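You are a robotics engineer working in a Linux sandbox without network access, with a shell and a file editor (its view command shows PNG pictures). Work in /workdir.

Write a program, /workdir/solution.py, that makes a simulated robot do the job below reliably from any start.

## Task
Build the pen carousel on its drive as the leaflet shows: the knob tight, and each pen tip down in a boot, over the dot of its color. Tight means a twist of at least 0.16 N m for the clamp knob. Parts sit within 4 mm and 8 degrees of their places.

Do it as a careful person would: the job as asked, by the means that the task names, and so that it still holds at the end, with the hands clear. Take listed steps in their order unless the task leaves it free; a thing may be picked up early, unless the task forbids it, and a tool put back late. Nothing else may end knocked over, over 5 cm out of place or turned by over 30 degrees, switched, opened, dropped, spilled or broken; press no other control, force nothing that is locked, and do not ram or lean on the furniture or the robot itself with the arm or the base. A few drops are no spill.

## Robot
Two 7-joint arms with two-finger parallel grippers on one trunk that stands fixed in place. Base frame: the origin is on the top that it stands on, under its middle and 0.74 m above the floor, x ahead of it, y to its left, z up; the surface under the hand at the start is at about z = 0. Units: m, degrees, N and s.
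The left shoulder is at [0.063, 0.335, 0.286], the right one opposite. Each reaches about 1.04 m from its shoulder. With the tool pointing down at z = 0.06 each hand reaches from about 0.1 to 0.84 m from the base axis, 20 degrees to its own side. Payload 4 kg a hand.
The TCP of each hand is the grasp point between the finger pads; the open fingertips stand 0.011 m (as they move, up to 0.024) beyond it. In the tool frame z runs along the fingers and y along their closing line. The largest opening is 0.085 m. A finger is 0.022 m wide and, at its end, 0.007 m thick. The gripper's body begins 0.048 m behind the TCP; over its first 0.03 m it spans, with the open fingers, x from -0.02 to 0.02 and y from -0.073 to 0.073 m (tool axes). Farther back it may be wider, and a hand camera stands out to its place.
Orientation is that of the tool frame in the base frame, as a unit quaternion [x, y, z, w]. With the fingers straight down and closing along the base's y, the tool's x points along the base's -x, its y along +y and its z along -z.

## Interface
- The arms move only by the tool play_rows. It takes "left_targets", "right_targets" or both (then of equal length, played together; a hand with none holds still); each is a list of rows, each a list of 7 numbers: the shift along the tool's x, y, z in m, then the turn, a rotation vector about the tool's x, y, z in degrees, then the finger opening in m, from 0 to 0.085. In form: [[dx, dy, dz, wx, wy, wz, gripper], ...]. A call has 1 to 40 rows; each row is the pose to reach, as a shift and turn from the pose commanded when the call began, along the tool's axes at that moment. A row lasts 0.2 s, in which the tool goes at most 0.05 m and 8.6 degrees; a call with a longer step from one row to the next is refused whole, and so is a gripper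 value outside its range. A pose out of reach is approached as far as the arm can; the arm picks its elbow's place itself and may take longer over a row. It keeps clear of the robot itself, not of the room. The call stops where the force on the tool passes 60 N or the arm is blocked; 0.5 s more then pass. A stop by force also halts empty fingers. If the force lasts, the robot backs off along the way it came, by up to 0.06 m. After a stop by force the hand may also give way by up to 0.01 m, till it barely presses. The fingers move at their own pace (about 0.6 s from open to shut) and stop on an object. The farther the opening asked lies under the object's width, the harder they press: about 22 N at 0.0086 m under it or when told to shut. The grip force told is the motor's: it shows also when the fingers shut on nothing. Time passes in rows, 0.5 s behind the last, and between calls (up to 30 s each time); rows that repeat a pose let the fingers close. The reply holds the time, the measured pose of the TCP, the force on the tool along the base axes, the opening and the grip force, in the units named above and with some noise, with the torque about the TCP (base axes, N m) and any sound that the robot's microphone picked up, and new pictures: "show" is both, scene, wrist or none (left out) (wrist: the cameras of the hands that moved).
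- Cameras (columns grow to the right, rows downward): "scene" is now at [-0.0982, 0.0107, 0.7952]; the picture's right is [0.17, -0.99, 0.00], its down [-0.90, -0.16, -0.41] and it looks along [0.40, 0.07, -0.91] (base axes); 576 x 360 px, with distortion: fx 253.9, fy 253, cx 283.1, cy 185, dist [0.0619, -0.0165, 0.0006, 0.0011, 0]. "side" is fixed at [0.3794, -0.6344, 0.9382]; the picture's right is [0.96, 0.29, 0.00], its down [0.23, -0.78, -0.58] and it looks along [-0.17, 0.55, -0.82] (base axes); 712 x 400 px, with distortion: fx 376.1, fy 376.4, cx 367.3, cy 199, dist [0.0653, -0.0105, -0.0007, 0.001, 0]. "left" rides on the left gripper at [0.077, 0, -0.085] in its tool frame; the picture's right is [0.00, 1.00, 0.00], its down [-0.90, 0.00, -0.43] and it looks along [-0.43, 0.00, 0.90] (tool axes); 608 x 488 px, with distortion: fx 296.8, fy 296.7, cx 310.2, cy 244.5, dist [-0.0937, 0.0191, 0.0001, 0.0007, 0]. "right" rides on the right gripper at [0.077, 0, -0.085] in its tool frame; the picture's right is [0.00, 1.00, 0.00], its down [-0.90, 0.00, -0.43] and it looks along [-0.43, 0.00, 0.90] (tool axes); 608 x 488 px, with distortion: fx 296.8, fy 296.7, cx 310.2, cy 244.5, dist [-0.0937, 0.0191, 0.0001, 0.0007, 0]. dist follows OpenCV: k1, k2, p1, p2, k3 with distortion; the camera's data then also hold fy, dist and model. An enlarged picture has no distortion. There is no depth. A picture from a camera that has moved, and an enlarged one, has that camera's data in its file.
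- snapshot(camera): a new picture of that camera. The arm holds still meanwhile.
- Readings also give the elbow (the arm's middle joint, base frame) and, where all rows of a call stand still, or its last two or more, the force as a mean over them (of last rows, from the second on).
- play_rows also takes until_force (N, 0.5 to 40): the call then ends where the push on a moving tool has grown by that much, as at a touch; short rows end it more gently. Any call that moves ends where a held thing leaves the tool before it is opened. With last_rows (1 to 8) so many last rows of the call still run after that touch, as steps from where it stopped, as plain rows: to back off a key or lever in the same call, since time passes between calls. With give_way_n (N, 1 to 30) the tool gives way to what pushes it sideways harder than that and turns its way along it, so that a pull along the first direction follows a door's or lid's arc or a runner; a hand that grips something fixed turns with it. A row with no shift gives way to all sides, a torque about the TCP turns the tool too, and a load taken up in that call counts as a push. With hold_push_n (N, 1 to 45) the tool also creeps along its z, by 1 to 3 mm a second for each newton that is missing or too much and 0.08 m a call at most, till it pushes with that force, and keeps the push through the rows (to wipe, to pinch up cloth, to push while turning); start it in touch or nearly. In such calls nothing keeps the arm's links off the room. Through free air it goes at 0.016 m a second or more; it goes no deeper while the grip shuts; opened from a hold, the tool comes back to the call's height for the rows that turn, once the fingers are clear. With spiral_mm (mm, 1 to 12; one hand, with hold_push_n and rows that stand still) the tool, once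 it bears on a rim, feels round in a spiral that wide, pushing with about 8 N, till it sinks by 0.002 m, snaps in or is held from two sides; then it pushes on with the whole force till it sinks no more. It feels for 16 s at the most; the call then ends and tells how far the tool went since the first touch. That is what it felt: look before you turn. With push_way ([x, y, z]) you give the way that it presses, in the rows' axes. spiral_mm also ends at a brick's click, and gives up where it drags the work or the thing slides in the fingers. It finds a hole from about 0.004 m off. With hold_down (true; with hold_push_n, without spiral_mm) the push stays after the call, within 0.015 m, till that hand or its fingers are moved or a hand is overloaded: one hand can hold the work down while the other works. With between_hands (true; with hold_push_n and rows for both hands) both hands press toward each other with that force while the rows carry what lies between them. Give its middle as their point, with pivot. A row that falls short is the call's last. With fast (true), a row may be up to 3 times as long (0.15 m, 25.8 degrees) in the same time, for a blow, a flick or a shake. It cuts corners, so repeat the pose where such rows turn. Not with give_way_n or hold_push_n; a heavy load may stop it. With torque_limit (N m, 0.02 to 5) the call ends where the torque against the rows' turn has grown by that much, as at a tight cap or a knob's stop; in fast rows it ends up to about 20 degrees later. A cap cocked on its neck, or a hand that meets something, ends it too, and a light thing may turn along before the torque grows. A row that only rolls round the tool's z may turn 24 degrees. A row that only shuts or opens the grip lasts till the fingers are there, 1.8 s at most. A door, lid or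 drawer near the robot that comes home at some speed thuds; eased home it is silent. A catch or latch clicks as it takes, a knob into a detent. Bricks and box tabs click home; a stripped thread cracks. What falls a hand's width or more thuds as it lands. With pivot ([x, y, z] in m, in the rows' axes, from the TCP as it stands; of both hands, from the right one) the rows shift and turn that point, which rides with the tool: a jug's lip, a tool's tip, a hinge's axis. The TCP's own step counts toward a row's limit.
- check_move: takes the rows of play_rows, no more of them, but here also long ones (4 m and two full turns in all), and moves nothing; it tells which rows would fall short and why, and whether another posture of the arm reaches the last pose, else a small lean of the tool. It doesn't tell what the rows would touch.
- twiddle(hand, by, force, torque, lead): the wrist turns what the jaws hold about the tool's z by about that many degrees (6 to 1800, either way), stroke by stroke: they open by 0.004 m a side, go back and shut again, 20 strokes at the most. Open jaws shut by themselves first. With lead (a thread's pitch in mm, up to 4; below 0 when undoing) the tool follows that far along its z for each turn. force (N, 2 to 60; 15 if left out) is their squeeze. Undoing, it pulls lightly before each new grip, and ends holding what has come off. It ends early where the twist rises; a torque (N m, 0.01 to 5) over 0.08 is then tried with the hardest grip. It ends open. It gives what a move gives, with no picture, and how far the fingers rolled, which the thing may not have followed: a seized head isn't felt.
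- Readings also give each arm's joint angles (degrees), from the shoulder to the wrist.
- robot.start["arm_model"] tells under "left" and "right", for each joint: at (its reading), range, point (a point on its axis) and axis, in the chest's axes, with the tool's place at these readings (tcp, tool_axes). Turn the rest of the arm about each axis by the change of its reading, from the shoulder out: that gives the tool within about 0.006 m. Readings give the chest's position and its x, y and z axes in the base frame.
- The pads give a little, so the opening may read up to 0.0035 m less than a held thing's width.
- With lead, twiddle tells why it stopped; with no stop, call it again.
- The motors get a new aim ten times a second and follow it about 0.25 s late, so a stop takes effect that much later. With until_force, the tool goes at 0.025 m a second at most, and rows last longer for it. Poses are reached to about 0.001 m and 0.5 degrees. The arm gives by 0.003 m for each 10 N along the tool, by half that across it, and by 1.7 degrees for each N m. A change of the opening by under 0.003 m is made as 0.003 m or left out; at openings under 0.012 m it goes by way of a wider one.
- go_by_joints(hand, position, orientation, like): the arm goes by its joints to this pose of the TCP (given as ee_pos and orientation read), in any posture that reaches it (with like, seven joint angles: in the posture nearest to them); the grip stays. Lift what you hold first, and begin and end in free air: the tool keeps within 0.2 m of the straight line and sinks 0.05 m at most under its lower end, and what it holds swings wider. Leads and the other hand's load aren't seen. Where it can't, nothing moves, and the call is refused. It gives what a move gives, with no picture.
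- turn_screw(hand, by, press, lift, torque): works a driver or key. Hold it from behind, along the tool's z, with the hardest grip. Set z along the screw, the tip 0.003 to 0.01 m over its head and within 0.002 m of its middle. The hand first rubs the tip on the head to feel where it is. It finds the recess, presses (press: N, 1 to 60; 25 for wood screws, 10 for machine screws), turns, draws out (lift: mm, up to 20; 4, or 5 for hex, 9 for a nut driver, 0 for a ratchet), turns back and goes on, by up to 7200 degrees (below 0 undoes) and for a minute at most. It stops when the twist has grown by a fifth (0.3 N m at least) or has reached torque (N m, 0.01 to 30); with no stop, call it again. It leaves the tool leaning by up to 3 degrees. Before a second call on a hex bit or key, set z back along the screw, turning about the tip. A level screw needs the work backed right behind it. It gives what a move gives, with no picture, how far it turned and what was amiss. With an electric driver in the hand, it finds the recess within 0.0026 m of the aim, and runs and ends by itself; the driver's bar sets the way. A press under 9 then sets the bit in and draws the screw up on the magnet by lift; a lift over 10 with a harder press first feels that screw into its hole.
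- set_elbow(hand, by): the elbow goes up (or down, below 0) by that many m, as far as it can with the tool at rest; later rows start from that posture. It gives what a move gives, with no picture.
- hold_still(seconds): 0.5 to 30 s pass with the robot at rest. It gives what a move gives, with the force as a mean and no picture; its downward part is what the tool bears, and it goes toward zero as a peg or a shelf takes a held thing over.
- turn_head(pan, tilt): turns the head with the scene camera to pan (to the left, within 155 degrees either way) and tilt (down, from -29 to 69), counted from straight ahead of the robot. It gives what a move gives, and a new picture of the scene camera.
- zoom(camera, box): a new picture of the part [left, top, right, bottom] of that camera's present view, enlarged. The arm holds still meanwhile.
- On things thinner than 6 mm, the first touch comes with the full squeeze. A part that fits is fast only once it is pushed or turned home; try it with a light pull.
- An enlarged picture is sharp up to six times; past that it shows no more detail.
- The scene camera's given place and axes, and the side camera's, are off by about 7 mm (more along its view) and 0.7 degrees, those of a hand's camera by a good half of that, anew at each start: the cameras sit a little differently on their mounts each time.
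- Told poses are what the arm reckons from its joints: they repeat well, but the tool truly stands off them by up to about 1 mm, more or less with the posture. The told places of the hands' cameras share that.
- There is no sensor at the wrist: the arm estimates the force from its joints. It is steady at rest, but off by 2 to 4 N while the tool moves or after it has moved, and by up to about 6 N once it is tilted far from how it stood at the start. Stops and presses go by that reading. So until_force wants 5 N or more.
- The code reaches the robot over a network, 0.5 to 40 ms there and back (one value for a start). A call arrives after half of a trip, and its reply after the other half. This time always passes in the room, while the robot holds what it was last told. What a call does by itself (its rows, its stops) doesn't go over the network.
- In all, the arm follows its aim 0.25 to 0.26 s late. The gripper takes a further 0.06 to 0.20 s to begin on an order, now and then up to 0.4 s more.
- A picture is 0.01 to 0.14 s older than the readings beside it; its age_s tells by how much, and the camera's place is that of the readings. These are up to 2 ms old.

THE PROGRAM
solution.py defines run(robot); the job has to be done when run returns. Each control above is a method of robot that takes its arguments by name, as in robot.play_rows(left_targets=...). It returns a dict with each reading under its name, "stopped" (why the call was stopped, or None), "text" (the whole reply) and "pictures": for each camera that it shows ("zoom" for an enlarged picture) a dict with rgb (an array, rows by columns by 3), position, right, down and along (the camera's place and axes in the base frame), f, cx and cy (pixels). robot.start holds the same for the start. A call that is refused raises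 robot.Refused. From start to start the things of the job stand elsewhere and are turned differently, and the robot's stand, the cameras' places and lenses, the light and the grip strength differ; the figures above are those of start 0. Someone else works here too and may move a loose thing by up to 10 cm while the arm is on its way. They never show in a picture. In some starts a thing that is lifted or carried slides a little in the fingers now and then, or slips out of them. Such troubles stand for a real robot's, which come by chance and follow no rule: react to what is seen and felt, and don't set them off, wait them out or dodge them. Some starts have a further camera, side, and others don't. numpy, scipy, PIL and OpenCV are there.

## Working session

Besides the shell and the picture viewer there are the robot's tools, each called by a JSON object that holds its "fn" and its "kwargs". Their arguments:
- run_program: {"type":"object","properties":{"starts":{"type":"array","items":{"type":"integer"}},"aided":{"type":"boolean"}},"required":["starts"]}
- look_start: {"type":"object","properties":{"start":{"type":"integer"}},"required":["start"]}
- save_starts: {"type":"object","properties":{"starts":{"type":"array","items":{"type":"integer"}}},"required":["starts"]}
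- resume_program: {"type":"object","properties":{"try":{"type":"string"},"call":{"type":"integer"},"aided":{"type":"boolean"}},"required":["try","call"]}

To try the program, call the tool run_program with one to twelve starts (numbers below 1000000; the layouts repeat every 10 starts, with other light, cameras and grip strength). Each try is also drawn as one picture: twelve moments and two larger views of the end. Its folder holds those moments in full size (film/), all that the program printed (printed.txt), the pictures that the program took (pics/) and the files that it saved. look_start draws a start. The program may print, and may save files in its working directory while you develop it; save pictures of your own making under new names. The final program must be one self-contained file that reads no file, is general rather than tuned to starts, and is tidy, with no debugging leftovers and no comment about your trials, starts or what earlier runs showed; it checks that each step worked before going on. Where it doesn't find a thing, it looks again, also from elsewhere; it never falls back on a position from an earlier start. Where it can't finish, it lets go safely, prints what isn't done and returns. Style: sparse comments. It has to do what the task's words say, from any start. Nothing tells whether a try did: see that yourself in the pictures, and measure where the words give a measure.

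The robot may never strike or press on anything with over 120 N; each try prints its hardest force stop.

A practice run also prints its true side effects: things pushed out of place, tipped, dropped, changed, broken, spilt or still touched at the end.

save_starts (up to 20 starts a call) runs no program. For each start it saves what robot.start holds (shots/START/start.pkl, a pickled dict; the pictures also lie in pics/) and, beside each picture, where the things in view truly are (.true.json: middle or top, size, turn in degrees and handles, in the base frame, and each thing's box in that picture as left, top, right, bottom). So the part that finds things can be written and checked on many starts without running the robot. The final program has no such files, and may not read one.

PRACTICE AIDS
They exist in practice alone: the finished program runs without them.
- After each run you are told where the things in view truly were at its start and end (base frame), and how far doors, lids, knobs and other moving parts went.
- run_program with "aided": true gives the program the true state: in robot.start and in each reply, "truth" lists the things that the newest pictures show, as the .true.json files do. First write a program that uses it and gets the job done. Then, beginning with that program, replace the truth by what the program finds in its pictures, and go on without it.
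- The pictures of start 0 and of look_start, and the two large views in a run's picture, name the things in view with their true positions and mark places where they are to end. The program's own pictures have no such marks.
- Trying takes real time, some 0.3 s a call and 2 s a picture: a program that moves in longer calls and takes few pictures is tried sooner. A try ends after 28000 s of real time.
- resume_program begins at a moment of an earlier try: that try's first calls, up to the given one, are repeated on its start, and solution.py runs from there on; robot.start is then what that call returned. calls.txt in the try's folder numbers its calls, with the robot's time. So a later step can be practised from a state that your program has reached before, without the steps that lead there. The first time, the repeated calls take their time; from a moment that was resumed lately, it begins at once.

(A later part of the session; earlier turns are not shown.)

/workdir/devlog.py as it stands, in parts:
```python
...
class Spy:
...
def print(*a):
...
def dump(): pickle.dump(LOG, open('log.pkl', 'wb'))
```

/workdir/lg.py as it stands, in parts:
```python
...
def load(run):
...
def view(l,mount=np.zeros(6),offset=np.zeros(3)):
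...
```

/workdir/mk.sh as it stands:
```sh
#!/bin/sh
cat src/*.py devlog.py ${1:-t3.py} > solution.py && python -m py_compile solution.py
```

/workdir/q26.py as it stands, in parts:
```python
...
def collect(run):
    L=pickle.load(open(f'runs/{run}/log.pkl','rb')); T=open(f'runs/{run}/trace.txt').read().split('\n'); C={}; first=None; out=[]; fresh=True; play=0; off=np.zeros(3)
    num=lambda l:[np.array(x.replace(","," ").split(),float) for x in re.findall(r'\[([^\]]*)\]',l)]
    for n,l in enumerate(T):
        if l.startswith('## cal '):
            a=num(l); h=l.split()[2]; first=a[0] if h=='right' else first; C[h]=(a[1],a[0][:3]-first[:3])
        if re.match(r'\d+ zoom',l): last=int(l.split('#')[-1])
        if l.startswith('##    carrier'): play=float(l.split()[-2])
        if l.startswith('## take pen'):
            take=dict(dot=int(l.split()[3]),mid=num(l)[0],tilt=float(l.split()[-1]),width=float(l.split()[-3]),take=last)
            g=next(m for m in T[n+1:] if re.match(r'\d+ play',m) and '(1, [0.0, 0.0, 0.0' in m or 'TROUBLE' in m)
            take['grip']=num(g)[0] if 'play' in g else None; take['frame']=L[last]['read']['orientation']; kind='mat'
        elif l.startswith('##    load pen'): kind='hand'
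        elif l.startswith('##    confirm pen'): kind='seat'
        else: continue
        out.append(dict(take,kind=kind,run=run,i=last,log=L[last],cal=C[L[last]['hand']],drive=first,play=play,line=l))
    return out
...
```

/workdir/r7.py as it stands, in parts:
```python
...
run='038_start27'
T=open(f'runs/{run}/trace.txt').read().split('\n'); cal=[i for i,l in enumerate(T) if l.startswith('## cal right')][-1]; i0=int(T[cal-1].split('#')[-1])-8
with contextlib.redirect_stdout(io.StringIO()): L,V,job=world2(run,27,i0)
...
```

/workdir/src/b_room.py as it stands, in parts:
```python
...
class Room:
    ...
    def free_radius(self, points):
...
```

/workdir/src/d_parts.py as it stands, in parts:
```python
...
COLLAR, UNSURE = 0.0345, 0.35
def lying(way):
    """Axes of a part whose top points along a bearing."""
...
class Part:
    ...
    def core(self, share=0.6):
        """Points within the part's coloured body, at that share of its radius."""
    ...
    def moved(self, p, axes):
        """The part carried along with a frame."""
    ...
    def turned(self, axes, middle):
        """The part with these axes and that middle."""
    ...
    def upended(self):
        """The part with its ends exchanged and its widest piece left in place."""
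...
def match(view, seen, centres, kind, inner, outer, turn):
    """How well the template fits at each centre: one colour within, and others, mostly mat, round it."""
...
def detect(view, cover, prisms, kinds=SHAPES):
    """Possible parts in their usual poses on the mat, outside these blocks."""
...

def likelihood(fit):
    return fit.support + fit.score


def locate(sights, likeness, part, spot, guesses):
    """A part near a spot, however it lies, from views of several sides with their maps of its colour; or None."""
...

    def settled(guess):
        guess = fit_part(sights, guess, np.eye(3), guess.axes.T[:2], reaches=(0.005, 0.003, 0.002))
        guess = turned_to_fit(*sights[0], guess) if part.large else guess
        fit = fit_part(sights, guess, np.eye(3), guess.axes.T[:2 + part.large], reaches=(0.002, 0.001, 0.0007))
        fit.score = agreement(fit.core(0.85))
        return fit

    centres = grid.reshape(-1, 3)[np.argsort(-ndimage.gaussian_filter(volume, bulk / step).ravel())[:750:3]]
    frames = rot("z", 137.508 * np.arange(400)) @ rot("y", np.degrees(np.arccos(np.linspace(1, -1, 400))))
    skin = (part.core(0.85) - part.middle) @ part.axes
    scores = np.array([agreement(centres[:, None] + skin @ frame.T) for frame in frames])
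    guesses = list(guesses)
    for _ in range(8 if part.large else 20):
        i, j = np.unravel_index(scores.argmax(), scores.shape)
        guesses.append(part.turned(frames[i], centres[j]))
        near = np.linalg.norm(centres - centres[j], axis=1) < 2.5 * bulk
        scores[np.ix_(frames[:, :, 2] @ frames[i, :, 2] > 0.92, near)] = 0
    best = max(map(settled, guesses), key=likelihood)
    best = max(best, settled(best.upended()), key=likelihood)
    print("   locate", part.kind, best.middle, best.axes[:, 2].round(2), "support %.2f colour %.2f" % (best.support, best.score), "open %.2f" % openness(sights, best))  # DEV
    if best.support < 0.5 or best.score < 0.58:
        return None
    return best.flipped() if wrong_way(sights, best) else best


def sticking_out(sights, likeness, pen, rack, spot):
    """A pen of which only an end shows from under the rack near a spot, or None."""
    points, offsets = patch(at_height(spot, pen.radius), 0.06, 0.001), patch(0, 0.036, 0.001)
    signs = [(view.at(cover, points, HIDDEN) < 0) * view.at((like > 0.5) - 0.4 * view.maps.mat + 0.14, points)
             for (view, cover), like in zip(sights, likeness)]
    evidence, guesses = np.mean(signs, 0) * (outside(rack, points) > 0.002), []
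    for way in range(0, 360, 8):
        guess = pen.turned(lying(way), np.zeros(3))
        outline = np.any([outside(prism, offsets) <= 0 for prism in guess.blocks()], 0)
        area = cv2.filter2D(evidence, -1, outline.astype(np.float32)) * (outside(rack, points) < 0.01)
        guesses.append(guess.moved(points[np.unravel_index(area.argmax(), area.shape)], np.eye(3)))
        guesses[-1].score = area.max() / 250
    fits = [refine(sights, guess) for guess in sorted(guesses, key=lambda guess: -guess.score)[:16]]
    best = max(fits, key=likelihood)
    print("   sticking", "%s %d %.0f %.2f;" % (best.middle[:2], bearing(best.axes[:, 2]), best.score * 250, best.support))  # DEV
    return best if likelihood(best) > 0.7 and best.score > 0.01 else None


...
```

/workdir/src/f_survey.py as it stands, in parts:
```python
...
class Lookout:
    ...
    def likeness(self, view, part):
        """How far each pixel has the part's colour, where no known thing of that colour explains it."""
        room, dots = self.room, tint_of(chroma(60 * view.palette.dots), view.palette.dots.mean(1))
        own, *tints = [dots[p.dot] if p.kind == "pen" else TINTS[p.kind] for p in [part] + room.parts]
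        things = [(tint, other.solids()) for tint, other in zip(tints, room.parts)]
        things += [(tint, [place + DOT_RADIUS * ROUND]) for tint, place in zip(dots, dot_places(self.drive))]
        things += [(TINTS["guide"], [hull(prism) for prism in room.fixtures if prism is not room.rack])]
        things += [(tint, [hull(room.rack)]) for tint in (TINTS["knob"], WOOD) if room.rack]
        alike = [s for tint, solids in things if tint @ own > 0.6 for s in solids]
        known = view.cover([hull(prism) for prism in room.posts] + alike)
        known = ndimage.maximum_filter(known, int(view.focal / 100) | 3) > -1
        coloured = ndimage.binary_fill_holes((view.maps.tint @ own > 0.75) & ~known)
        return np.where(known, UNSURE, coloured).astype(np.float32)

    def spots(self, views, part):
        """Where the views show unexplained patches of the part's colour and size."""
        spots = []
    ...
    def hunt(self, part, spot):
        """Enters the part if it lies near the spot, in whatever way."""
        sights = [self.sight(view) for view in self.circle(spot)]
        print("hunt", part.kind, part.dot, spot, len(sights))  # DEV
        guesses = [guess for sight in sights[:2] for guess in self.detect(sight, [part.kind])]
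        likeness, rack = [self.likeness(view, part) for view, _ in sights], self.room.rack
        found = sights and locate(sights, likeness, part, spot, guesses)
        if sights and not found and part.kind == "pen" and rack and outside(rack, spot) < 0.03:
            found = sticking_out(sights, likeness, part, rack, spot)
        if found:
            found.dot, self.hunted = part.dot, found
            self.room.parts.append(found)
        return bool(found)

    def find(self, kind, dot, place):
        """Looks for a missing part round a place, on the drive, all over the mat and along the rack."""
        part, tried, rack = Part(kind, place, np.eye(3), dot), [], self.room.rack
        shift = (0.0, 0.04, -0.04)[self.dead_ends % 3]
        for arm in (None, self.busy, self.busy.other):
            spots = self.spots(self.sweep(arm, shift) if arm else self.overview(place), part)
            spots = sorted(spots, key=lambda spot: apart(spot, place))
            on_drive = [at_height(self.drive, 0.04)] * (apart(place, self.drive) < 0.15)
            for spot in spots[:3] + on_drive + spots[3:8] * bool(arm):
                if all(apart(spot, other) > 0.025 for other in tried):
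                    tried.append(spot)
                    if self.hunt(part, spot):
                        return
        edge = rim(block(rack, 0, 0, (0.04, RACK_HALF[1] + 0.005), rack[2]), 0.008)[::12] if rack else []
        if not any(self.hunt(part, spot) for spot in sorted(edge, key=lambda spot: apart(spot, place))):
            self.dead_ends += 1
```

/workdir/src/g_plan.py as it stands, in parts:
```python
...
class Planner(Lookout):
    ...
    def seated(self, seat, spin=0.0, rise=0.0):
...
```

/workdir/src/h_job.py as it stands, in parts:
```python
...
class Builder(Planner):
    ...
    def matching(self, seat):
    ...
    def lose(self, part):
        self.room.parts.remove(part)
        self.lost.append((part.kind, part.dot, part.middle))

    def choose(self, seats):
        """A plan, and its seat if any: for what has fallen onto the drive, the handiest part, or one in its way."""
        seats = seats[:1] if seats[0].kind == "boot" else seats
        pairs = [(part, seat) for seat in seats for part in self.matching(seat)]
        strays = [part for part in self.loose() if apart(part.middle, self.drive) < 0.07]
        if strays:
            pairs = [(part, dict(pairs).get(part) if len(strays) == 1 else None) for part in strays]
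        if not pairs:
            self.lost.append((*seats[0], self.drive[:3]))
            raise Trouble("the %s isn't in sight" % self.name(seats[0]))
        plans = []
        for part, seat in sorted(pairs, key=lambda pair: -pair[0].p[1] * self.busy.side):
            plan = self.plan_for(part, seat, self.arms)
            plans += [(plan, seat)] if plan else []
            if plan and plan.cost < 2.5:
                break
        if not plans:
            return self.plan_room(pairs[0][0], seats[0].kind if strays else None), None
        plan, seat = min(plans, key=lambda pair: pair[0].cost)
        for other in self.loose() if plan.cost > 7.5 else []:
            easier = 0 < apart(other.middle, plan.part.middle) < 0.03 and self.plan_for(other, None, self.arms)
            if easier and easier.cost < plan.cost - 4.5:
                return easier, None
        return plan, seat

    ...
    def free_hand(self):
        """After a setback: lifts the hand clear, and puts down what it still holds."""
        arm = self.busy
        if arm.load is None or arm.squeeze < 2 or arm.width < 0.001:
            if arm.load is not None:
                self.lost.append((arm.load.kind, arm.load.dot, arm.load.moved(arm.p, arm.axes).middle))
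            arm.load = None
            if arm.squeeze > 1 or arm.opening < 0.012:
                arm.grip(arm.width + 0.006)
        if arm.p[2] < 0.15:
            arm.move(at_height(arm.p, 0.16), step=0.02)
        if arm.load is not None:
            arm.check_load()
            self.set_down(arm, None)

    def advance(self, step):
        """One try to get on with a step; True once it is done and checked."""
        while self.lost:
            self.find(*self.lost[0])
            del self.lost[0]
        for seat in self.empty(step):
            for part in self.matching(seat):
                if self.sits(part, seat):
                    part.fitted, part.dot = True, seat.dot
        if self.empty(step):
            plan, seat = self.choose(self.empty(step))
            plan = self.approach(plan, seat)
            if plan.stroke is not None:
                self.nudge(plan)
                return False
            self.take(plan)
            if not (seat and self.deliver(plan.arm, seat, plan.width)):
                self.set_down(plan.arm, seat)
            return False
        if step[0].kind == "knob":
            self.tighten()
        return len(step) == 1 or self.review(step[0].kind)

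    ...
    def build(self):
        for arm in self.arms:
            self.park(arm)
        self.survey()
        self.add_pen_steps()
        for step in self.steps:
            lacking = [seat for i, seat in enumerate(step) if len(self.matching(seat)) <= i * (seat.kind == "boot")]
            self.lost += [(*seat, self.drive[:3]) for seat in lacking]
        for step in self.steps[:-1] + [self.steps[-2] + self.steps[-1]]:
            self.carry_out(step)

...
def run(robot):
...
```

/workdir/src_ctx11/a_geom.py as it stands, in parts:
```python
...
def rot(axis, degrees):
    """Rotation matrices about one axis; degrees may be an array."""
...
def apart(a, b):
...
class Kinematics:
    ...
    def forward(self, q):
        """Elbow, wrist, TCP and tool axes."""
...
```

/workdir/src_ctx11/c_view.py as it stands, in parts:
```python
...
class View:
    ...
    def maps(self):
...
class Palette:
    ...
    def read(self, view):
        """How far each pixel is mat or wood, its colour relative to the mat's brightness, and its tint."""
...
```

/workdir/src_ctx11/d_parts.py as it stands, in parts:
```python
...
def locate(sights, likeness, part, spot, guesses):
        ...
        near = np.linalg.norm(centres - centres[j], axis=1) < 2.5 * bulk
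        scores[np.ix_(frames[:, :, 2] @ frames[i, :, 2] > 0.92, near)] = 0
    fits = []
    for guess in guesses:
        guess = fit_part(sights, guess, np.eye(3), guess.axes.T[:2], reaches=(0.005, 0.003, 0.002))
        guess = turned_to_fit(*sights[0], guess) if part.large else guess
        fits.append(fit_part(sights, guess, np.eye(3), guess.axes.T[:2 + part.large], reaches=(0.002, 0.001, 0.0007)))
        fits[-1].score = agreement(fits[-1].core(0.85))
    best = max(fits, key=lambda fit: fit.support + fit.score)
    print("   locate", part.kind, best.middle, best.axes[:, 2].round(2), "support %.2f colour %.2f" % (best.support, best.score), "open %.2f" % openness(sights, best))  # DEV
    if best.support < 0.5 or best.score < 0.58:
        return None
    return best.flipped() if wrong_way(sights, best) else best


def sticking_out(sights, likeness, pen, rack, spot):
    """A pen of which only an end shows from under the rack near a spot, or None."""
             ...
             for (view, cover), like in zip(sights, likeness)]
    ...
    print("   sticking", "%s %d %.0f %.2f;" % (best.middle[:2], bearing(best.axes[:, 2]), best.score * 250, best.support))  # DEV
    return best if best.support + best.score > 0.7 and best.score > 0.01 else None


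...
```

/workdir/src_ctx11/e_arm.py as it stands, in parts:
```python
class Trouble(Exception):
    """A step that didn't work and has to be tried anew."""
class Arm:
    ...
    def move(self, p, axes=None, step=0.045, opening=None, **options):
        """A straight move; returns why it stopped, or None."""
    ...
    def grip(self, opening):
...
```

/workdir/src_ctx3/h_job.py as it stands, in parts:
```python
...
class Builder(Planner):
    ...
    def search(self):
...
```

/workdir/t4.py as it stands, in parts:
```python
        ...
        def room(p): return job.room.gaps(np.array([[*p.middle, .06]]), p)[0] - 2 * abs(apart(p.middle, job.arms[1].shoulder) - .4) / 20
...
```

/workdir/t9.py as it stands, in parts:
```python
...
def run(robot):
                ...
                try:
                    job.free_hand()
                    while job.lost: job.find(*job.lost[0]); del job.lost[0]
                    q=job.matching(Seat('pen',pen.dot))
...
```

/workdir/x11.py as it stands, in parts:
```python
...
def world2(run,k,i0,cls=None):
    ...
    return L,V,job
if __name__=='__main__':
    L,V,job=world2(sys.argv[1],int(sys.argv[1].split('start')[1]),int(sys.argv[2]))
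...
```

```bash
cd /workdir && python3 - <<'E'
def sub(f,a,b):
    s=open(f).read(); assert s.count(a)==1,(f,a,s.count(a)); open(f,'w').write(s.replace(a,b))
sub('src/f_survey.py','''        coloured = ndimage.binary_fill_holes((view.maps.tint @ own > 0.75) & ~known)
        return np.where(known, UNSURE, coloured).astype(np.float32)
''','''        coloured = ndimage.binary_fill_holes((view.maps.tint @ own > 0.75) & ~known)
        ground = view.ground(np.dstack(np.meshgrid(*map(np.arange, view.size))), 0.008)
        off_mat = (room.free_radius(ground) <= 0) | (ground[..., 0] < -0.06)
        return np.where(known | (coloured & off_mat), UNSURE, coloured).astype(np.float32)
''')
sub('src/f_survey.py','''"""How far each pixel has the part's colour, where no known thing of that colour explains it."""''','''"""How far each pixel has the part's colour, where neither a known thing nor the background explains it."""''')
sub('src/f_survey.py','''    def find(self, kind, dot, place):
        """Looks for a missing part round a place, on the drive, all over the mat and along the rack."""
        part, tried, rack = Part(kind, place, np.eye(3), dot), [], self.room.rack
''','''    def find(self, part):
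        """Looks for a missing part round its last place, on the drive, all over the mat and along the rack."""
        place, tried, rack = part.middle, [], self.room.rack
''')
sub('src/f_survey.py','''        guesses = [guess for sight in sights[:2] for guess in self.detect(sight, [part.kind])]
''','''        guesses = [part] + [guess for sight in sights[:2] for guess in self.detect(sight, [part.kind])]
''')
sub('src/f_survey.py','''            found.dot, self.hunted = part.dot, found
''','''            found.dot, found.fitted, self.hunted = part.dot, False, found
''')
sub('src/d_parts.py','''    guesses = list(guesses)
''','''    resting = [np.eye(3), rot("x", 180)] + list(lying(np.arange(0, 360, 30))) * (not part.large)
    guesses = guesses + [part.turned(axes, centres[0]) for axes in resting]
''')
sub('src/d_parts.py','''    best = max(best, settled(best.upended()), key=likelihood)
''','''    best = max(best, settled(best.upended()), key=lambda fit: fit.support)
''')
sub('src/d_parts.py','''    if best.support < 0.5 or best.score < 0.58:
''','''    if best.support < 0.5 or best.score < min(0.58, 1.28 - best.support):
''')
sub('src/h_job.py','''        self.lost.append((part.kind, part.dot, part.middle))
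''','''        self.lost.append(part)

    def miss(self, seat):
        self.lost.append(Part(seat.kind, self.drive[:3], np.eye(3), seat.dot))
''')
sub('src/h_job.py','''            self.lost.append((*seats[0], self.drive[:3]))
''','''            self.miss(seats[0])
''')
sub('src/h_job.py','''self.lost.append((arm.load.kind, arm.load.dot, arm.load.moved(arm.p, arm.axes).middle))''','''self.lost.append(arm.load.moved(arm.p, arm.axes))''')
sub('src/h_job.py','''self.find(*self.lost[0])''','''self.find(self.lost[0])''')
sub('src/h_job.py','''            lacking = [seat for i, seat in enumerate(step) if len(self.matching(seat)) <= i * (seat.kind == "boot")]
            self.lost += [(*seat, self.drive[:3]) for seat in lacking]
''','''            for i, seat in enumerate(step):
                if len(self.matching(seat)) <= i * (seat.kind == "boot"):
                    self.miss(seat)
''')
E
sed -i 's/job.find(\*job.lost\[0\])/job.find(job.lost[0])/' t*.py; ./mk.sh
cat > r10.py <<'E'
# re-run logged hunts: r10.py glob [max per run]
from x11 import *
import io,contextlib,glob,re,multiprocessing as mp
def vec(s): return np.array(s.split(),float)
def one(run):
    T=open(f'runs/{run}/trace.txt').read().split('\n'); out=[]
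    if not any(l.startswith('## hunt') for l in T): return out
    cal=[i for i,l in enumerate(T) if l.startswith('## cal right')][-1]; i0=int(T[cal-1].split('#')[-1])-8
    try:
        with contextlib.redirect_stdout(io.StringIO()): L,V,job=world2(run,int(run.split('start')[1]),i0)
    except Exception as e: return [f'{run} no world {e!r}']
    pics=[]; R=job.room; seat=None; n=0
    def drop(kind,mid,dot=None,far=.02):
        c=[p for p in R.parts if p.kind==kind and (p.dot==dot if kind=='pen' else apart(p.middle,mid)<far or kind!='boot')]
        if c: R.parts.remove(min(c,key=lambda p:apart(p.middle,mid)))
    for i,l in list(enumerate(T))[cal:]:
        if re.match(r'\d+ zoom',l): pics.append(int(l.split('#')[-1]))
        if m:=re.match(r'## take (\w+) (\w+) .*?\[(.*?)\]',l): drop(m[1],vec(m[3]),eval(m[2]))
        if m:=re.match(r'##\s+seat (Seat\(.*?\))',l): seat=eval(m[1])
        if l.startswith('##    confirm') and 'TROUBLE' not in T[i+1]: x=job.seated(seat); x.fitted=True; R.parts.append(x)
        if (m:=re.match(r'## hunt (\w+) (\w+) \[(.*?)\] ([23])',l)) and 'locate' in T[i+1]:
            old=T[i+1]; sup,col=map(float,re.search(r'support (\S+) colour (\S+)',old).groups()); spot=vec(m[3])
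            if (col<.37 and sup<.6) or spot[0]<-.06 or n>=int(sys.argv[2]): continue
            n+=1; drop(m[1],spot,eval(m[2]),0); part=Part(m[1],[.3,0,.3],np.eye(3),eval(m[2])); views=[]
            for k in pics[-int(m[4]):]:
                arm=job.arms[L[k]['hand']=='right']; v=view(L[k],arm.mount,arm.offset); v.palette=arm.palette; views.append(v)
            job.circle=lambda spot:views; s=io.StringIO(); t=time.time()
            with contextlib.redirect_stdout(s): ok=job.hunt(part,spot)
            if ok: R.parts.pop()
            f=lambda l:re.sub(r'\s+',' ',re.sub(r'.*locate \w+|open.*|support|colour','',l))
            out.append(f"{run} {pics[-1]} {m[1]} |{f(old)}|{f([l for l in s.getvalue().split(chr(10)) if 'locate' in l][0])}{'OK' if ok else 'no'} {time.time()-t:.0f}s")
    return out
if __name__=='__main__':
    runs=sorted(r[5:] for g in sys.argv[1].split(',') for r in glob.glob('runs/'+g))
    with mp.Pool(2) as P:
        for o in P.imap(one,runs): 
            for l in o: print(l,flush=True)
E
timeout 570 python3 r10.py '041*' 7
```

```text
041_start20 22 wheel | [0.4554 0.2456 0.0114] [ 0. -0. 1.] 0.81 1.00 | [0.4554 0.2456 0.0114] [ 0. -0. 1.] 0.81 1.00 OK 4s
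041_start20 35 guide | [ 0.4785 -0.3349 0.0107] [0. 0. 1.] 0.77 0.96 | [ 0.4785 -0.3349 0.0107] [0. 0. 1.] 0.77 0.96 OK 4s
041_start20 44 knob | [ 0.4868 -0.3384 0.0128] [-0. 0.02 -1. ] 0.81 0.89 | [ 0.4868 -0.3383 0.0012] [-0. -0.01 1. ] 0.85 0.58 OK 1s
041_start20 55 knob | [0.3164 0.0232 0.1076] [-0.01 0.01 1. ] 0.86 0.53 | [0.3164 0.0232 0.1076] [-0.01 0.01 1. ] 0.86 0.53 OK 1s
041_start20 64 knob | [0.3259 0.0334 0.1018] [-0.61 -0.75 0.26] 0.57 0.44 | [0.3259 0.0333 0.102 ] [-0.62 -0.74 0.25] 0.59 0.45 no 1s
041_start20 67 knob | [ 0.3166 -0.0564 0.0069] [-0.21 0.34 -0.92] 0.40 0.43 | [ 0.3161 -0.0577 0.0111] [-0.09 0.99 -0.13] 0.45 0.38 no 1s
041_start20 88 knob | [ 0.3301 -0.0986 0.0674] [-0.08 0.58 -0.81] 0.54 0.38 | [ 0.3207 -0.1015 0.0691] [ 0.34 -0.06 0.94] 0.58 0.35 no 1s
041_start21 22 wheel | [0.4495 0.324 0.0117] [-0.01 0. 1. ] 0.73 1.00 | [0.4495 0.324 0.0117] [-0.01 0. 1. ] 0.73 1.00 OK 4s
041_start21 31 sleeve | [0.3738 0.1695 0.0129] [-0.36 -0.93 -0. ] 0.77 0.70 | [0.3738 0.1695 0.0129] [0.36 0.93 0. ] 0.78 0.72 OK 1s
041_start21 41 guide | [ 0.4617 -0.4229 0.0104] [-0. 0. 1.] 0.85 0.98 | [ 0.4617 -0.4229 0.0104] [-0. 0. 1.] 0.85 0.98 OK 4s
041_start21 50 knob | [0.3558 0.1157 0.0153] [-0.42 -0.91 0. ] 0.63 0.84 | [0.351 0.1051 0.0153] [0.41 0.91 0.02] 0.63 0.66 OK 1s
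041_start23 22 wheel | [0.4565 0.2414 0.012 ] [-0.01 -0.01 1. ] 0.75 0.99 | [0.4565 0.2414 0.012 ] [-0.01 -0.01 1. ] 0.74 0.99 OK 4s
041_start23 30 sleeve | [ 0.3994 -0.5518 0.0092] [ 0.01 -0.01 -1. ] 0.76 0.70 | [ 0.3994 -0.5518 0.0092] [ 0.01 -0.01 -1. ] 0.76 0.70 OK 1s
041_start23 39 guide | [ 0.4487 -0.3382 0.0112] [-0. -0. 1.] 0.74 0.97 | [ 0.4487 -0.3382 -0.0039] [ 0. 0. -1.] 0.75 0.83 OK 5s
041_start23 48 knob | [ 0.4634 -0.3624 0.0159] [ 0.14 -0.99 -0.01] 0.75 0.78 | [ 0.4634 -0.3625 0.0159] [ 0.14 -0.99 -0.01] 0.74 0.79 OK 1s
041_start24 22 wheel | [0.4493 0.2352 0.0113] [-0.01 -0. 1. ] 0.77 1.00 | [0.4493 0.2352 0.0113] [-0.01 -0. 1. ] 0.77 1.00 OK 4s
041_start24 30 sleeve | [0.4413 0.0826 0.0121] [ 0.48 -0.14 -0.87] 0.51 0.77 | [0.4406 0.0825 0.0127] [-0.97 -0.24 -0.02] 0.76 0.71 OK 1s
041_start24 36 sleeve | [0.4409 0.0825 0.0129] [-0.98 -0.21 -0.06] 0.62 0.70 | [0.4409 0.0824 0.0128] [-0.97 -0.22 -0.06] 0.62 0.70 OK 1s
041_start24 46 guide | [ 0.4565 -0.4834 0.0104] [-0. 0.01 1. ] 0.75 0.98 | [ 0.4565 -0.4835 -0.0047] [ 0. -0.01 -1. ] 0.77 0.83 OK 5s
041_start24 55 knob | [ 0.4556 -0.4807 0.0155] [-0.14 -0.99 0. ] 0.73 0.78 | [ 0.4556 -0.4807 0.0155] [-0.14 -0.99 0.01] 0.73 0.78 OK 2s
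041_start24 64 knob | [ 0.3157 -0.0746 0.1193] [ 0.02 -0. -1. ] 0.58 0.93 | [ 0.3158 -0.0746 0.1072] [-0.01 0. 1. ] 0.79 0.73 OK 1s
041_start24 70 knob | [ 0.2485 -0.1416 0.0095] [-0.13 0.15 0.98] 0.55 0.39 | [ 0.2474 -0.1417 0.0071] [0.98 0. 0.22] 0.54 0.37 no 1s
041_start26 22 wheel | [0.1585 0.1489 0.0111] [-0. -0. 1.] 0.82 1.00 | [0.1585 0.1489 0.0111] [-0. -0. 1.] 0.82 1.00 OK 4s
041_start26 30 sleeve | [0.5701 0.0613 0.0165] [ 0.25 0.88 -0.41] 0.43 1.00 | [0.4856 0.0639 0.0128] [-0.71 -0.7 0.01] 0.83 0.80 OK 1s
041_start26 66 sleeve | [0.5782 0.0663 0.0253] [-0.55 -0.06 -0.83] 0.31 0.99 | [0.4857 0.064 0.0121] [ 0.72 0.69 -0.01] 0.80 0.77 OK 1s
041_start26 105 sleeve | [0.5687 0.0653 0.0265] [-0.15 0.38 -0.91] 0.31 1.00 | [0.4858 0.0644 0.0128] [-0.72 -0.7 -0.02] 0.79 0.69 OK 1s
041_start26 108 sleeve | [ 0.3588 -0.1723 0.0167] [-0.09 0.27 -0.96] 0.63 0.35 | [ 0.3097 -0.1427 0.0552] [-0.07 -0.03 -1. ] 0.33 0.35 no 1s
041_start26 129 sleeve | [ 0.0661 -0.8036 0.0247] [-0.2 0.16 -0.97] 0.10 1.00 | [ 0.0086 -0.7762 0.006 ] [1. 0.01 0.02] 0.27 0.83 no 1s
041_start26 145 sleeve | [0.5684 0.0619 0.0121] [ 0.19 -0.01 0.98] 0.30 1.00 | [0.4857 0.064 0.0125] [ 0.72 0.69 -0.04] 0.74 0.71 OK 1s
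041_start27 22 wheel | [0.3883 0.1155 0.0114] [-0.01 -0. 1. ] 0.73 1.00 | [0.3883 0.1155 0.0114] [-0.01 -0. 1. ] 0.73 1.00 OK 4s
041_start27 30 sleeve | [ 0.4513 -0.4876 0.015 ] [-0.69 -0.46 -0.56] 0.45 0.76 | [ 0.4522 -0.4874 0.0125] [-0.1 1. 0.01] 0.73 0.62 OK 1s
041_start27 89 sleeve | [ 0.4521 -0.4876 0.013 ] [-0.1 1. -0.01] 0.75 0.71 | [ 0.4521 -0.4877 0.013 ] [-0.1 1. -0.02] 0.74 0.70 OK 1s
041_start27 99 guide | [ 0.3945 -0.3318 0.0104] [-0. -0. 1.] 0.78 0.97 | [ 0.3945 -0.3318 -0.0047] [ 0. 0. -1.] 0.80 0.83 OK 4s
041_start27 108 knob | [ 0.4292 -0.4328 0.0129] [ 0.02 -0. -1. ] 0.78 0.94 | [ 0.4293 -0.4329 0.001 ] [-0.01 -0. 1. ] 0.82 0.63 OK 1s
041_start27 117 knob | [ 0.2667 -0.0742 0.1077] [-0.02 -0. 1. ] 0.83 0.75 | [ 0.2666 -0.0742 0.1077] [-0.02 -0. 1. ] 0.82 0.76 OK 1s
```

```bash
cd /workdir && python3 - <<'E'
def sub(f,a,b):
    s=open(f).read(); assert s.count(a)==1,(f,a,s.count(a)); open(f,'w').write(s.replace(a,b))
f='src/d_parts.py'
sub(f,'''def likelihood(fit):
    return fit.support + fit.score


''','')
sub(f,'''    centres = grid.reshape(-1, 3)''','''    def likelihood(fit):
        return fit.support + 0.7 * fit.score - 30 * max(-0.002 - fit.core(1)[:, 2].min(), 0)

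    centres = grid.reshape(-1, 3)''')
sub(f,'''settled(best.upended()), key=lambda fit: fit.support)''','''settled(best.upended()), key=likelihood)''')
sub(f,'''    best = max(fits, key=likelihood)
    print("   sticking"''','''    best = max(fits, key=lambda fit: fit.support + fit.score)
    print("   sticking"''')
sub(f,'''likelihood(best) > 0.7 and''','''best.support + best.score > 0.7 and''')
E
./mk.sh; timeout 570 python3 r10.py '041*' 7 | grep -E "knob|guide" | grep OK;  timeout 400 python3 r10.py '027*,028*,031*,036*' 4
```

```text
041_start20 35 guide | [ 0.4785 -0.3349 0.0107] [0. 0. 1.] 0.77 0.96 | [ 0.4785 -0.3349 0.0107] [0. 0. 1.] 0.77 0.96 OK 4s
041_start20 44 knob | [ 0.4868 -0.3384 0.0128] [-0. 0.02 -1. ] 0.81 0.89 | [ 0.4867 -0.3384 0.0129] [-0. 0.02 -1. ] 0.80 0.93 OK 1s
041_start20 55 knob | [0.3164 0.0232 0.1076] [-0.01 0.01 1. ] 0.86 0.53 | [0.3164 0.0232 0.1076] [-0.01 0.01 1. ] 0.86 0.53 OK 1s
041_start21 41 guide | [ 0.4617 -0.4229 0.0104] [-0. 0. 1.] 0.85 0.98 | [ 0.4617 -0.4229 0.0104] [-0. 0. 1.] 0.85 0.98 OK 5s
041_start21 50 knob | [0.3558 0.1157 0.0153] [-0.42 -0.91 0. ] 0.63 0.84 | [0.3558 0.1156 0.0153] [-0.42 -0.91 0.01] 0.63 0.84 OK 1s
041_start23 39 guide | [ 0.4487 -0.3382 0.0112] [-0. -0. 1.] 0.74 0.97 | [ 0.4487 -0.3382 0.0112] [-0. -0. 1.] 0.74 0.97 OK 4s
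041_start23 48 knob | [ 0.4634 -0.3624 0.0159] [ 0.14 -0.99 -0.01] 0.75 0.78 | [ 0.4634 -0.3625 0.0159] [ 0.14 -0.99 -0.01] 0.74 0.79 OK 2s
041_start24 46 guide | [ 0.4565 -0.4834 0.0104] [-0. 0.01 1. ] 0.75 0.98 | [ 0.4565 -0.4834 0.0104] [-0. 0.01 1. ] 0.75 0.98 OK 5s
041_start24 55 knob | [ 0.4556 -0.4807 0.0155] [-0.14 -0.99 0. ] 0.73 0.78 | [ 0.4556 -0.4807 0.0155] [-0.14 -0.99 0.01] 0.73 0.78 OK 2s
041_start24 64 knob | [ 0.3157 -0.0746 0.1193] [ 0.02 -0. -1. ] 0.58 0.93 | [ 0.3158 -0.0746 0.1072] [-0.01 0. 1. ] 0.79 0.73 OK 2s
041_start27 99 guide | [ 0.3945 -0.3318 0.0104] [-0. -0. 1.] 0.78 0.97 | [ 0.3945 -0.3318 0.0104] [-0. -0. 1.] 0.78 0.97 OK 5s
041_start27 108 knob | [ 0.4292 -0.4328 0.0129] [ 0.02 -0. -1. ] 0.78 0.94 | [ 0.4292 -0.4328 0.0129] [ 0.02 -0. -1. ] 0.78 0.94 OK 1s
041_start27 117 knob | [ 0.2667 -0.0742 0.1077] [-0.02 -0. 1. ] 0.83 0.75 | [ 0.2666 -0.0742 0.1077] [-0.02 -0. 1. ] 0.82 0.76 OK 1s
027_start84 99 pen | [ 0.3405 -0.1663 0.0094] [ 0.94 0.31 -0.13] 0.81 0.87 | [ 0.3405 -0.1663 0.0094] [ 0.94 0.31 -0.13] 0.81 0.86 OK 2s
027_start84 104 pen | [ 0.5101 -0.2538 0.0088] [-0.87 0.48 0.13] 0.77 0.77 | [ 0.5101 -0.2538 0.0088] [-0.87 0.48 0.13] 0.77 0.78 OK 2s
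027_start84 128 pen | [ 0.4439 -0.2261 0.0098] [-0.49 0.86 0.15] 0.80 0.95 | [ 0.4439 -0.2261 0.0098] [-0.49 0.86 0.15] 0.81 0.95 OK 2s
027_start91 79 pen | [0.4352 0.1362 0.0094] [-0.2 -0.97 0.15] 0.85 0.95 | [0.4352 0.1362 0.0094] [-0.2 -0.97 0.16] 0.86 0.95 OK 2s
027_start95 117 pen | [0.4432 0.2075 0.0092] [-0.04 -0.99 0.14] 0.73 0.91 | [0.4432 0.2076 0.0092] [-0.04 -0.99 0.14] 0.71 0.90 OK 2s
027_start95 129 pen | [ 0.1363 -0.1214 0.0091] [0.51 0.84 0.16] 0.89 0.99 | [ 0.1363 -0.1214 0.009 ] [0.51 0.84 0.16] 0.90 0.99 OK 2s
027_start96 22 wheel | [0.0729 0.1636 0.0115] [-0.01 0. 1. ] 0.74 1.00 | [0.0729 0.1636 0.0115] [-0.01 0. 1. ] 0.74 1.00 OK 4s
027_start96 43 boot | [0.1836 0.1594 0.009 ] [-0.02 0. 1. ] 0.98 1.00 | [0.1836 0.1594 0.009 ] [-0.02 0. 1. ] 0.98 1.00 OK 1s
027_start96 122 pen | [0.2048 0.1162 0.0093] [ 0.52 -0.84 0.15] 0.74 0.68 | [0.2048 0.1162 0.0093] [ 0.52 -0.84 0.15] 0.74 0.68 OK 2s
027_start97 133 pen | [ 0.1467 -0.3345 0.0128] [-0.96 0.25 0.15] 0.70 0.96 | [ 0.1466 -0.3345 0.0128] [-0.96 0.25 0.15] 0.70 0.97 OK 2s
028_start102 76 pen | [ 0.35 -0.4249 0.0088] [-0.27 -0.95 0.13] 0.81 0.87 | [ 0.35 -0.4249 0.0088] [-0.27 -0.95 0.13] 0.80 0.87 OK 2s
028_start102 99 pen | [ 0.105 -0.1372 0.0088] [-0.97 -0.19 0.15] 0.87 0.89 | [ 0.105 -0.1372 0.0087] [-0.97 -0.19 0.15] 0.87 0.89 OK 2s
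028_start104 26 boot | [0.2977 0.189 0.01 ] [-0.03 -0. 1. ] 0.94 1.00 | [0.2977 0.189 0.01 ] [-0.03 -0. 1. ] 0.95 1.00 OK 1s
028_start104 51 boot | [0.0717 0.0728 0.0092] [-1. 0.03 0.03] 0.85 1.00 | [0.0717 0.0727 0.0092] [-1. 0.03 0.03] 0.86 1.00 OK 1s
028_start105 121 pen | [ 0.2297 -0.3812 0.0095] [0.91 0.42 0.02] 0.85 0.97 | [ 0.2297 -0.3812 0.0095] [0.91 0.42 0.02] 0.85 0.97 OK 2s
028_start105 125 pen | [ 0.2296 -0.3811 0.0094] [0.91 0.42 0.02] 0.83 0.94 | [ 0.2296 -0.3811 0.0094] [0.91 0.42 0.02] 0.83 0.94 OK 2s
028_start105 129 pen | [ 0.2296 -0.381 0.0092] [0.9 0.43 0.01] 0.76 0.95 | [ 0.2297 -0.381 0.0092] [0.9 0.43 0.01] 0.77 0.96 OK 2s
028_start105 133 pen | [ 0.2296 -0.3811 0.0093] [0.91 0.42 0.02] 0.81 0.96 | [ 0.2296 -0.381 0.0093] [0.91 0.42 0.02] 0.82 0.96 OK 2s
028_start107 37 boot | [0.2347 0.0458 0.0098] [-0.02 0. 1. ] 0.99 1.00 | [0.2347 0.0458 0.0098] [-0.02 0. 1. ] 0.99 1.00 OK 1s
028_start109 89 pen | [0.4238 0.0198 0.0093] [-0.25 -0.96 0.13] 0.78 0.91 | [0.4238 0.0198 0.0093] [-0.25 -0.96 0.13] 0.78 0.92 OK 2s
028_start109 103 pen | [ 0.525 -0.5003 0.0086] [-0.71 -0.69 0.13] 0.82 0.92 | [ 0.525 -0.5003 0.0086] [-0.71 -0.69 0.13] 0.82 0.92 OK 2s
028_start109 111 pen | [0.3022 0.3079 0.0093] [-0.42 -0.9 0.15] 0.83 0.89 | [0.3022 0.3079 0.0093] [-0.42 -0.9 0.15] 0.83 0.88 OK 2s
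028_start110 62 sleeve | [ 0.4812 -0.1248 0.0088] [-0.01 -0.02 1. ] 0.85 0.80 | [ 0.4812 -0.1248 0.0088] [-0.01 -0.02 1. ] 0.85 0.80 OK 1s
028_start110 135 pen | [ 0.2869 -0.0039 0.0768] [-0. 0.02 1. ] 0.82 0.69 | [ 0.2869 -0.004 0.0767] [-0. 0.03 1. ] 0.83 0.69 OK 2s
028_start110 139 pen | [0.2742 0.0325 0.0842] [ 0.11 0.72 -0.69] 0.58 0.48 | [0.2744 0.049 0.0683] [-0.09 0.5 -0.86] 0.54 0.49 no 2s
028_start110 142 pen | [0.3519 0.0505 0.1292] [ 0.43 -0.29 0.86] 0.65 0.38 | [0.3273 0.0642 0.0818] [-0.63 0.16 0.76] 0.63 0.35 no 2s
028_start119 23 wheel | [0.4008 0.2847 0.0116] [-0. -0. 1.] 0.80 1.00 | [0.4008 0.2847 0.0116] [-0. -0. 1.] 0.80 1.00 OK 4s
028_start119 38 boot | [0.3463 0.003 0.0446] [-0.16 -0.28 0.95] 0.82 0.79 | [0.3463 0.003 0.0446] [-0.16 -0.28 0.95] 0.83 0.79 OK 1s
028_start119 57 boot | [ 0.275 -0.0251 0.0429] [-0.03 0.03 1. ] 0.83 0.83 | [ 0.275 -0.0251 0.0429] [-0.04 0.03 1. ] 0.86 0.84 OK 1s
028_start119 126 pen | [0.429 0.0008 0.0091] [ 0.58 -0.8 0.15] 0.77 0.77 | [0.4289 0.0008 0.0091] [ 0.58 -0.8 0.15] 0.77 0.77 OK 2s
031_start120 50 boot | [0.0051 0.1105 0.0101] [-0.03 0.02 1. ] 0.94 1.00 | [0.0051 0.1105 0.0101] [-0.03 0.02 1. ] 0.94 1.00 OK 1s
031_start122 54 boot | [0.1391 0.1637 0.0094] [-0.02 -0. 1. ] 0.95 1.00 | [0.1391 0.1637 0.0094] [-0.03 -0. 1. ] 0.96 1.00 OK 1s
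031_start124 48 boot | [ 0.2886 -0.1058 0.0432] [-0.02 -0.01 1. ] 0.86 0.76 | [ 0.2886 -0.1058 0.0433] [-0.02 -0.01 1. ] 0.85 0.75 OK 1s
031_start124 54 boot | [0.3046 0.1655 0.0088] [0.22 0.98 0.01] 0.88 1.00 | [0.3046 0.1655 0.0088] [0.22 0.98 0. ] 0.87 0.97 OK 1s
031_start124 92 pen | [ 0.494 -0.1145 0.0092] [-0.91 -0.39 0.16] 0.87 0.96 | [ 0.494 -0.1145 0.0092] [-0.91 -0.39 0.16] 0.88 0.96 OK 3s
031_start125 26 boot | [ 0.3582 -0.0176 0.0499] [-0.03 0.01 1. ] 0.92 0.97 | [ 0.3582 -0.0176 0.05 ] [-0.03 0.01 1. ] 0.92 0.97 OK 1s
031_start125 35 boot | [0.3863 0.0974 0.0103] [-0.02 0. 1. ] 0.99 1.00 | [0.3863 0.0974 0.0103] [-0.02 0. 1. ] 0.99 1.00 OK 1s
031_start125 127 pen | [0.2582 0.0124 0.0358] [-0.37 0.91 -0.2 ] 0.82 0.83 | [0.2582 0.0124 0.0358] [-0.38 0.9 -0.2 ] 0.82 0.82 OK 2s
031_start127 79 pen | [0.1877 0.0428 0.0086] [-0.23 0.96 0.14] 0.87 0.94 | [0.1876 0.0428 0.0086] [-0.23 0.96 0.14] 0.86 0.94 OK 2s
036_start134 23 wheel | [0.438 0.2336 0.0117] [-0. -0. 1.] 0.72 1.00 | [0.4379 0.2336 0.0117] [-0. -0. 1.] 0.72 1.00 OK 4s
036_start134 35 boot | [0.2145 0.1356 0.0096] [-0.02 0.01 1. ] 0.88 1.00 | [0.2145 0.1356 0.0096] [-0.02 0.01 1. ] 0.88 1.00 OK 1s
036_start134 60 boot | [0.4089 0.1188 0.01 ] [-0.02 0. 1. ] 0.98 1.00 | [0.4089 0.1188 0.01 ] [-0.02 0. 1. ] 0.98 1.00 OK 1s
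036_start134 102 pen | [ 0.4922 -0.1051 0.0094] [-0.86 -0.51 0.06] 0.87 0.96 | [ 0.4922 -0.1051 0.0094] [-0.86 -0.51 0.06] 0.87 0.97 OK 3s
036_start135 88 pen | [ 0.1179 -0.3358 0.01 ] [ 0.11 -0.99 0.13] 0.79 0.88 | [ 0.1179 -0.3358 0.0103] [ 0.12 -0.98 0.16] 0.80 0.90 OK 2s
036_start135 111 pen | [ 0.118 -0.3355 0.0099] [ 0.12 -0.98 0.17] 0.82 0.86 | [ 0.118 -0.3355 0.0098] [ 0.12 -0.98 0.17] 0.81 0.89 OK 2s
036_start135 120 pen | [ 0.1178 -0.3356 0.0101] [ 0.12 -0.98 0.17] 0.81 0.87 | [ 0.1178 -0.3356 0.0101] [ 0.12 -0.98 0.17] 0.81 0.91 OK 2s
036_start135 129 pen | [ 0.1182 -0.3355 0.0099] [ 0.12 -0.98 0.17] 0.74 0.85 | [ 0.1182 -0.3355 0.0099] [ 0.12 -0.98 0.17] 0.73 0.87 OK 2s
036_start136 54 boot | [0.5521 0.231 0.0095] [-0.02 -0.01 1. ] 0.95 0.96 | [0.552 0.231 0.0095] [-0.02 -0.01 1. ] 0.94 0.96 OK 1s
036_start139 78 pen | [ 0.4814 -0.0874 0.0094] [-0.29 -0.94 0.16] 0.74 0.95 | [ 0.4814 -0.0874 0.0094] [-0.29 -0.94 0.16] 0.74 0.95 OK 3s
036_start139 87 pen | [ 0.5156 -0.0074 0.0098] [-0.76 -0.65 -0.01] 0.78 0.93 | [ 0.5156 -0.0074 0.0098] [-0.76 -0.65 -0.01] 0.78 0.93 OK 3s
036_start139 110 pen | [0.209 0.0827 0.0091] [-0.4 -0.91 0.14] 0.89 0.98 | [0.209 0.0827 0.0091] [-0.4 -0.91 0.14] 0.89 0.98 OK 2s
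036_start140 88 pen | [ 0.1715 -0.2552 0.01 ] [-0.61 0.78 0.17] 0.91 0.98 | [ 0.1715 -0.2552 0.01 ] [-0.61 0.78 0.17] 0.91 0.97 OK 2s
036_start141 29 boot | [0.2409 0.2189 0.0097] [-0.03 -0.01 1. ] 0.87 1.00 | [0.2409 0.2189 0.0096] [-0.03 -0.01 1. ] 0.87 1.00 OK 1s
036_start141 34 boot | [ 0.278 -0.1248 0.0099] [-0.02 0.02 1. ] 0.87 0.96 | [ 0.278 -0.1247 0.0099] [-0.03 0.02 1. ] 0.88 0.96 OK 1s
036_start143 81 pen | [ 0.3588 -0.0263 0.0772] [-0.01 0.02 1. ] 0.92 0.74 | [ 0.3588 -0.0263 0.0772] [-0.01 0.02 1. ] 0.92 0.74 OK 2s
```

```bash
cd /workdir
cat > t15.py <<'E'
final_run = run
def run(robot):
    robot = Spy(robot); rng=np.random.default_rng(int(robot.start['pictures']['scene']['rgb'].sum()))
    swing, lower = Arm.swing, Arm.lower
    def drop(arm):
        shut=arm.opening; kind=arm.load.kind; arm.grip(arm.width+.008); arm.grip(shut)
        raise Trouble('drop %s %s'%(kind,arm.p.round(2)))
    def holds_it(arm): return arm.load is not None and arm.squeeze>2
    def swing2(arm,p,axes,like):
        if holds_it(arm) and rng.uniform()<.13:
            q=arm.q+rng.uniform(.45,1)*(like-arm.q)
            if swing(arm,*arm.kinematics.forward(q)[2:],q): drop(arm)
        return swing(arm,p,axes,like)
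    def lower2(arm,p):
        if holds_it(arm) and rng.uniform()<.07:
            arm.move(arm.p+rng.uniform(0,.6)*(p-arm.p),step=.005,until_force=10); drop(arm)
        return lower(arm,p)
    Arm.swing, Arm.lower = swing2, lower2
    try: final_run(robot)
    finally: dump()
E
./mk.sh t15.py
```

```text
(no output)
```

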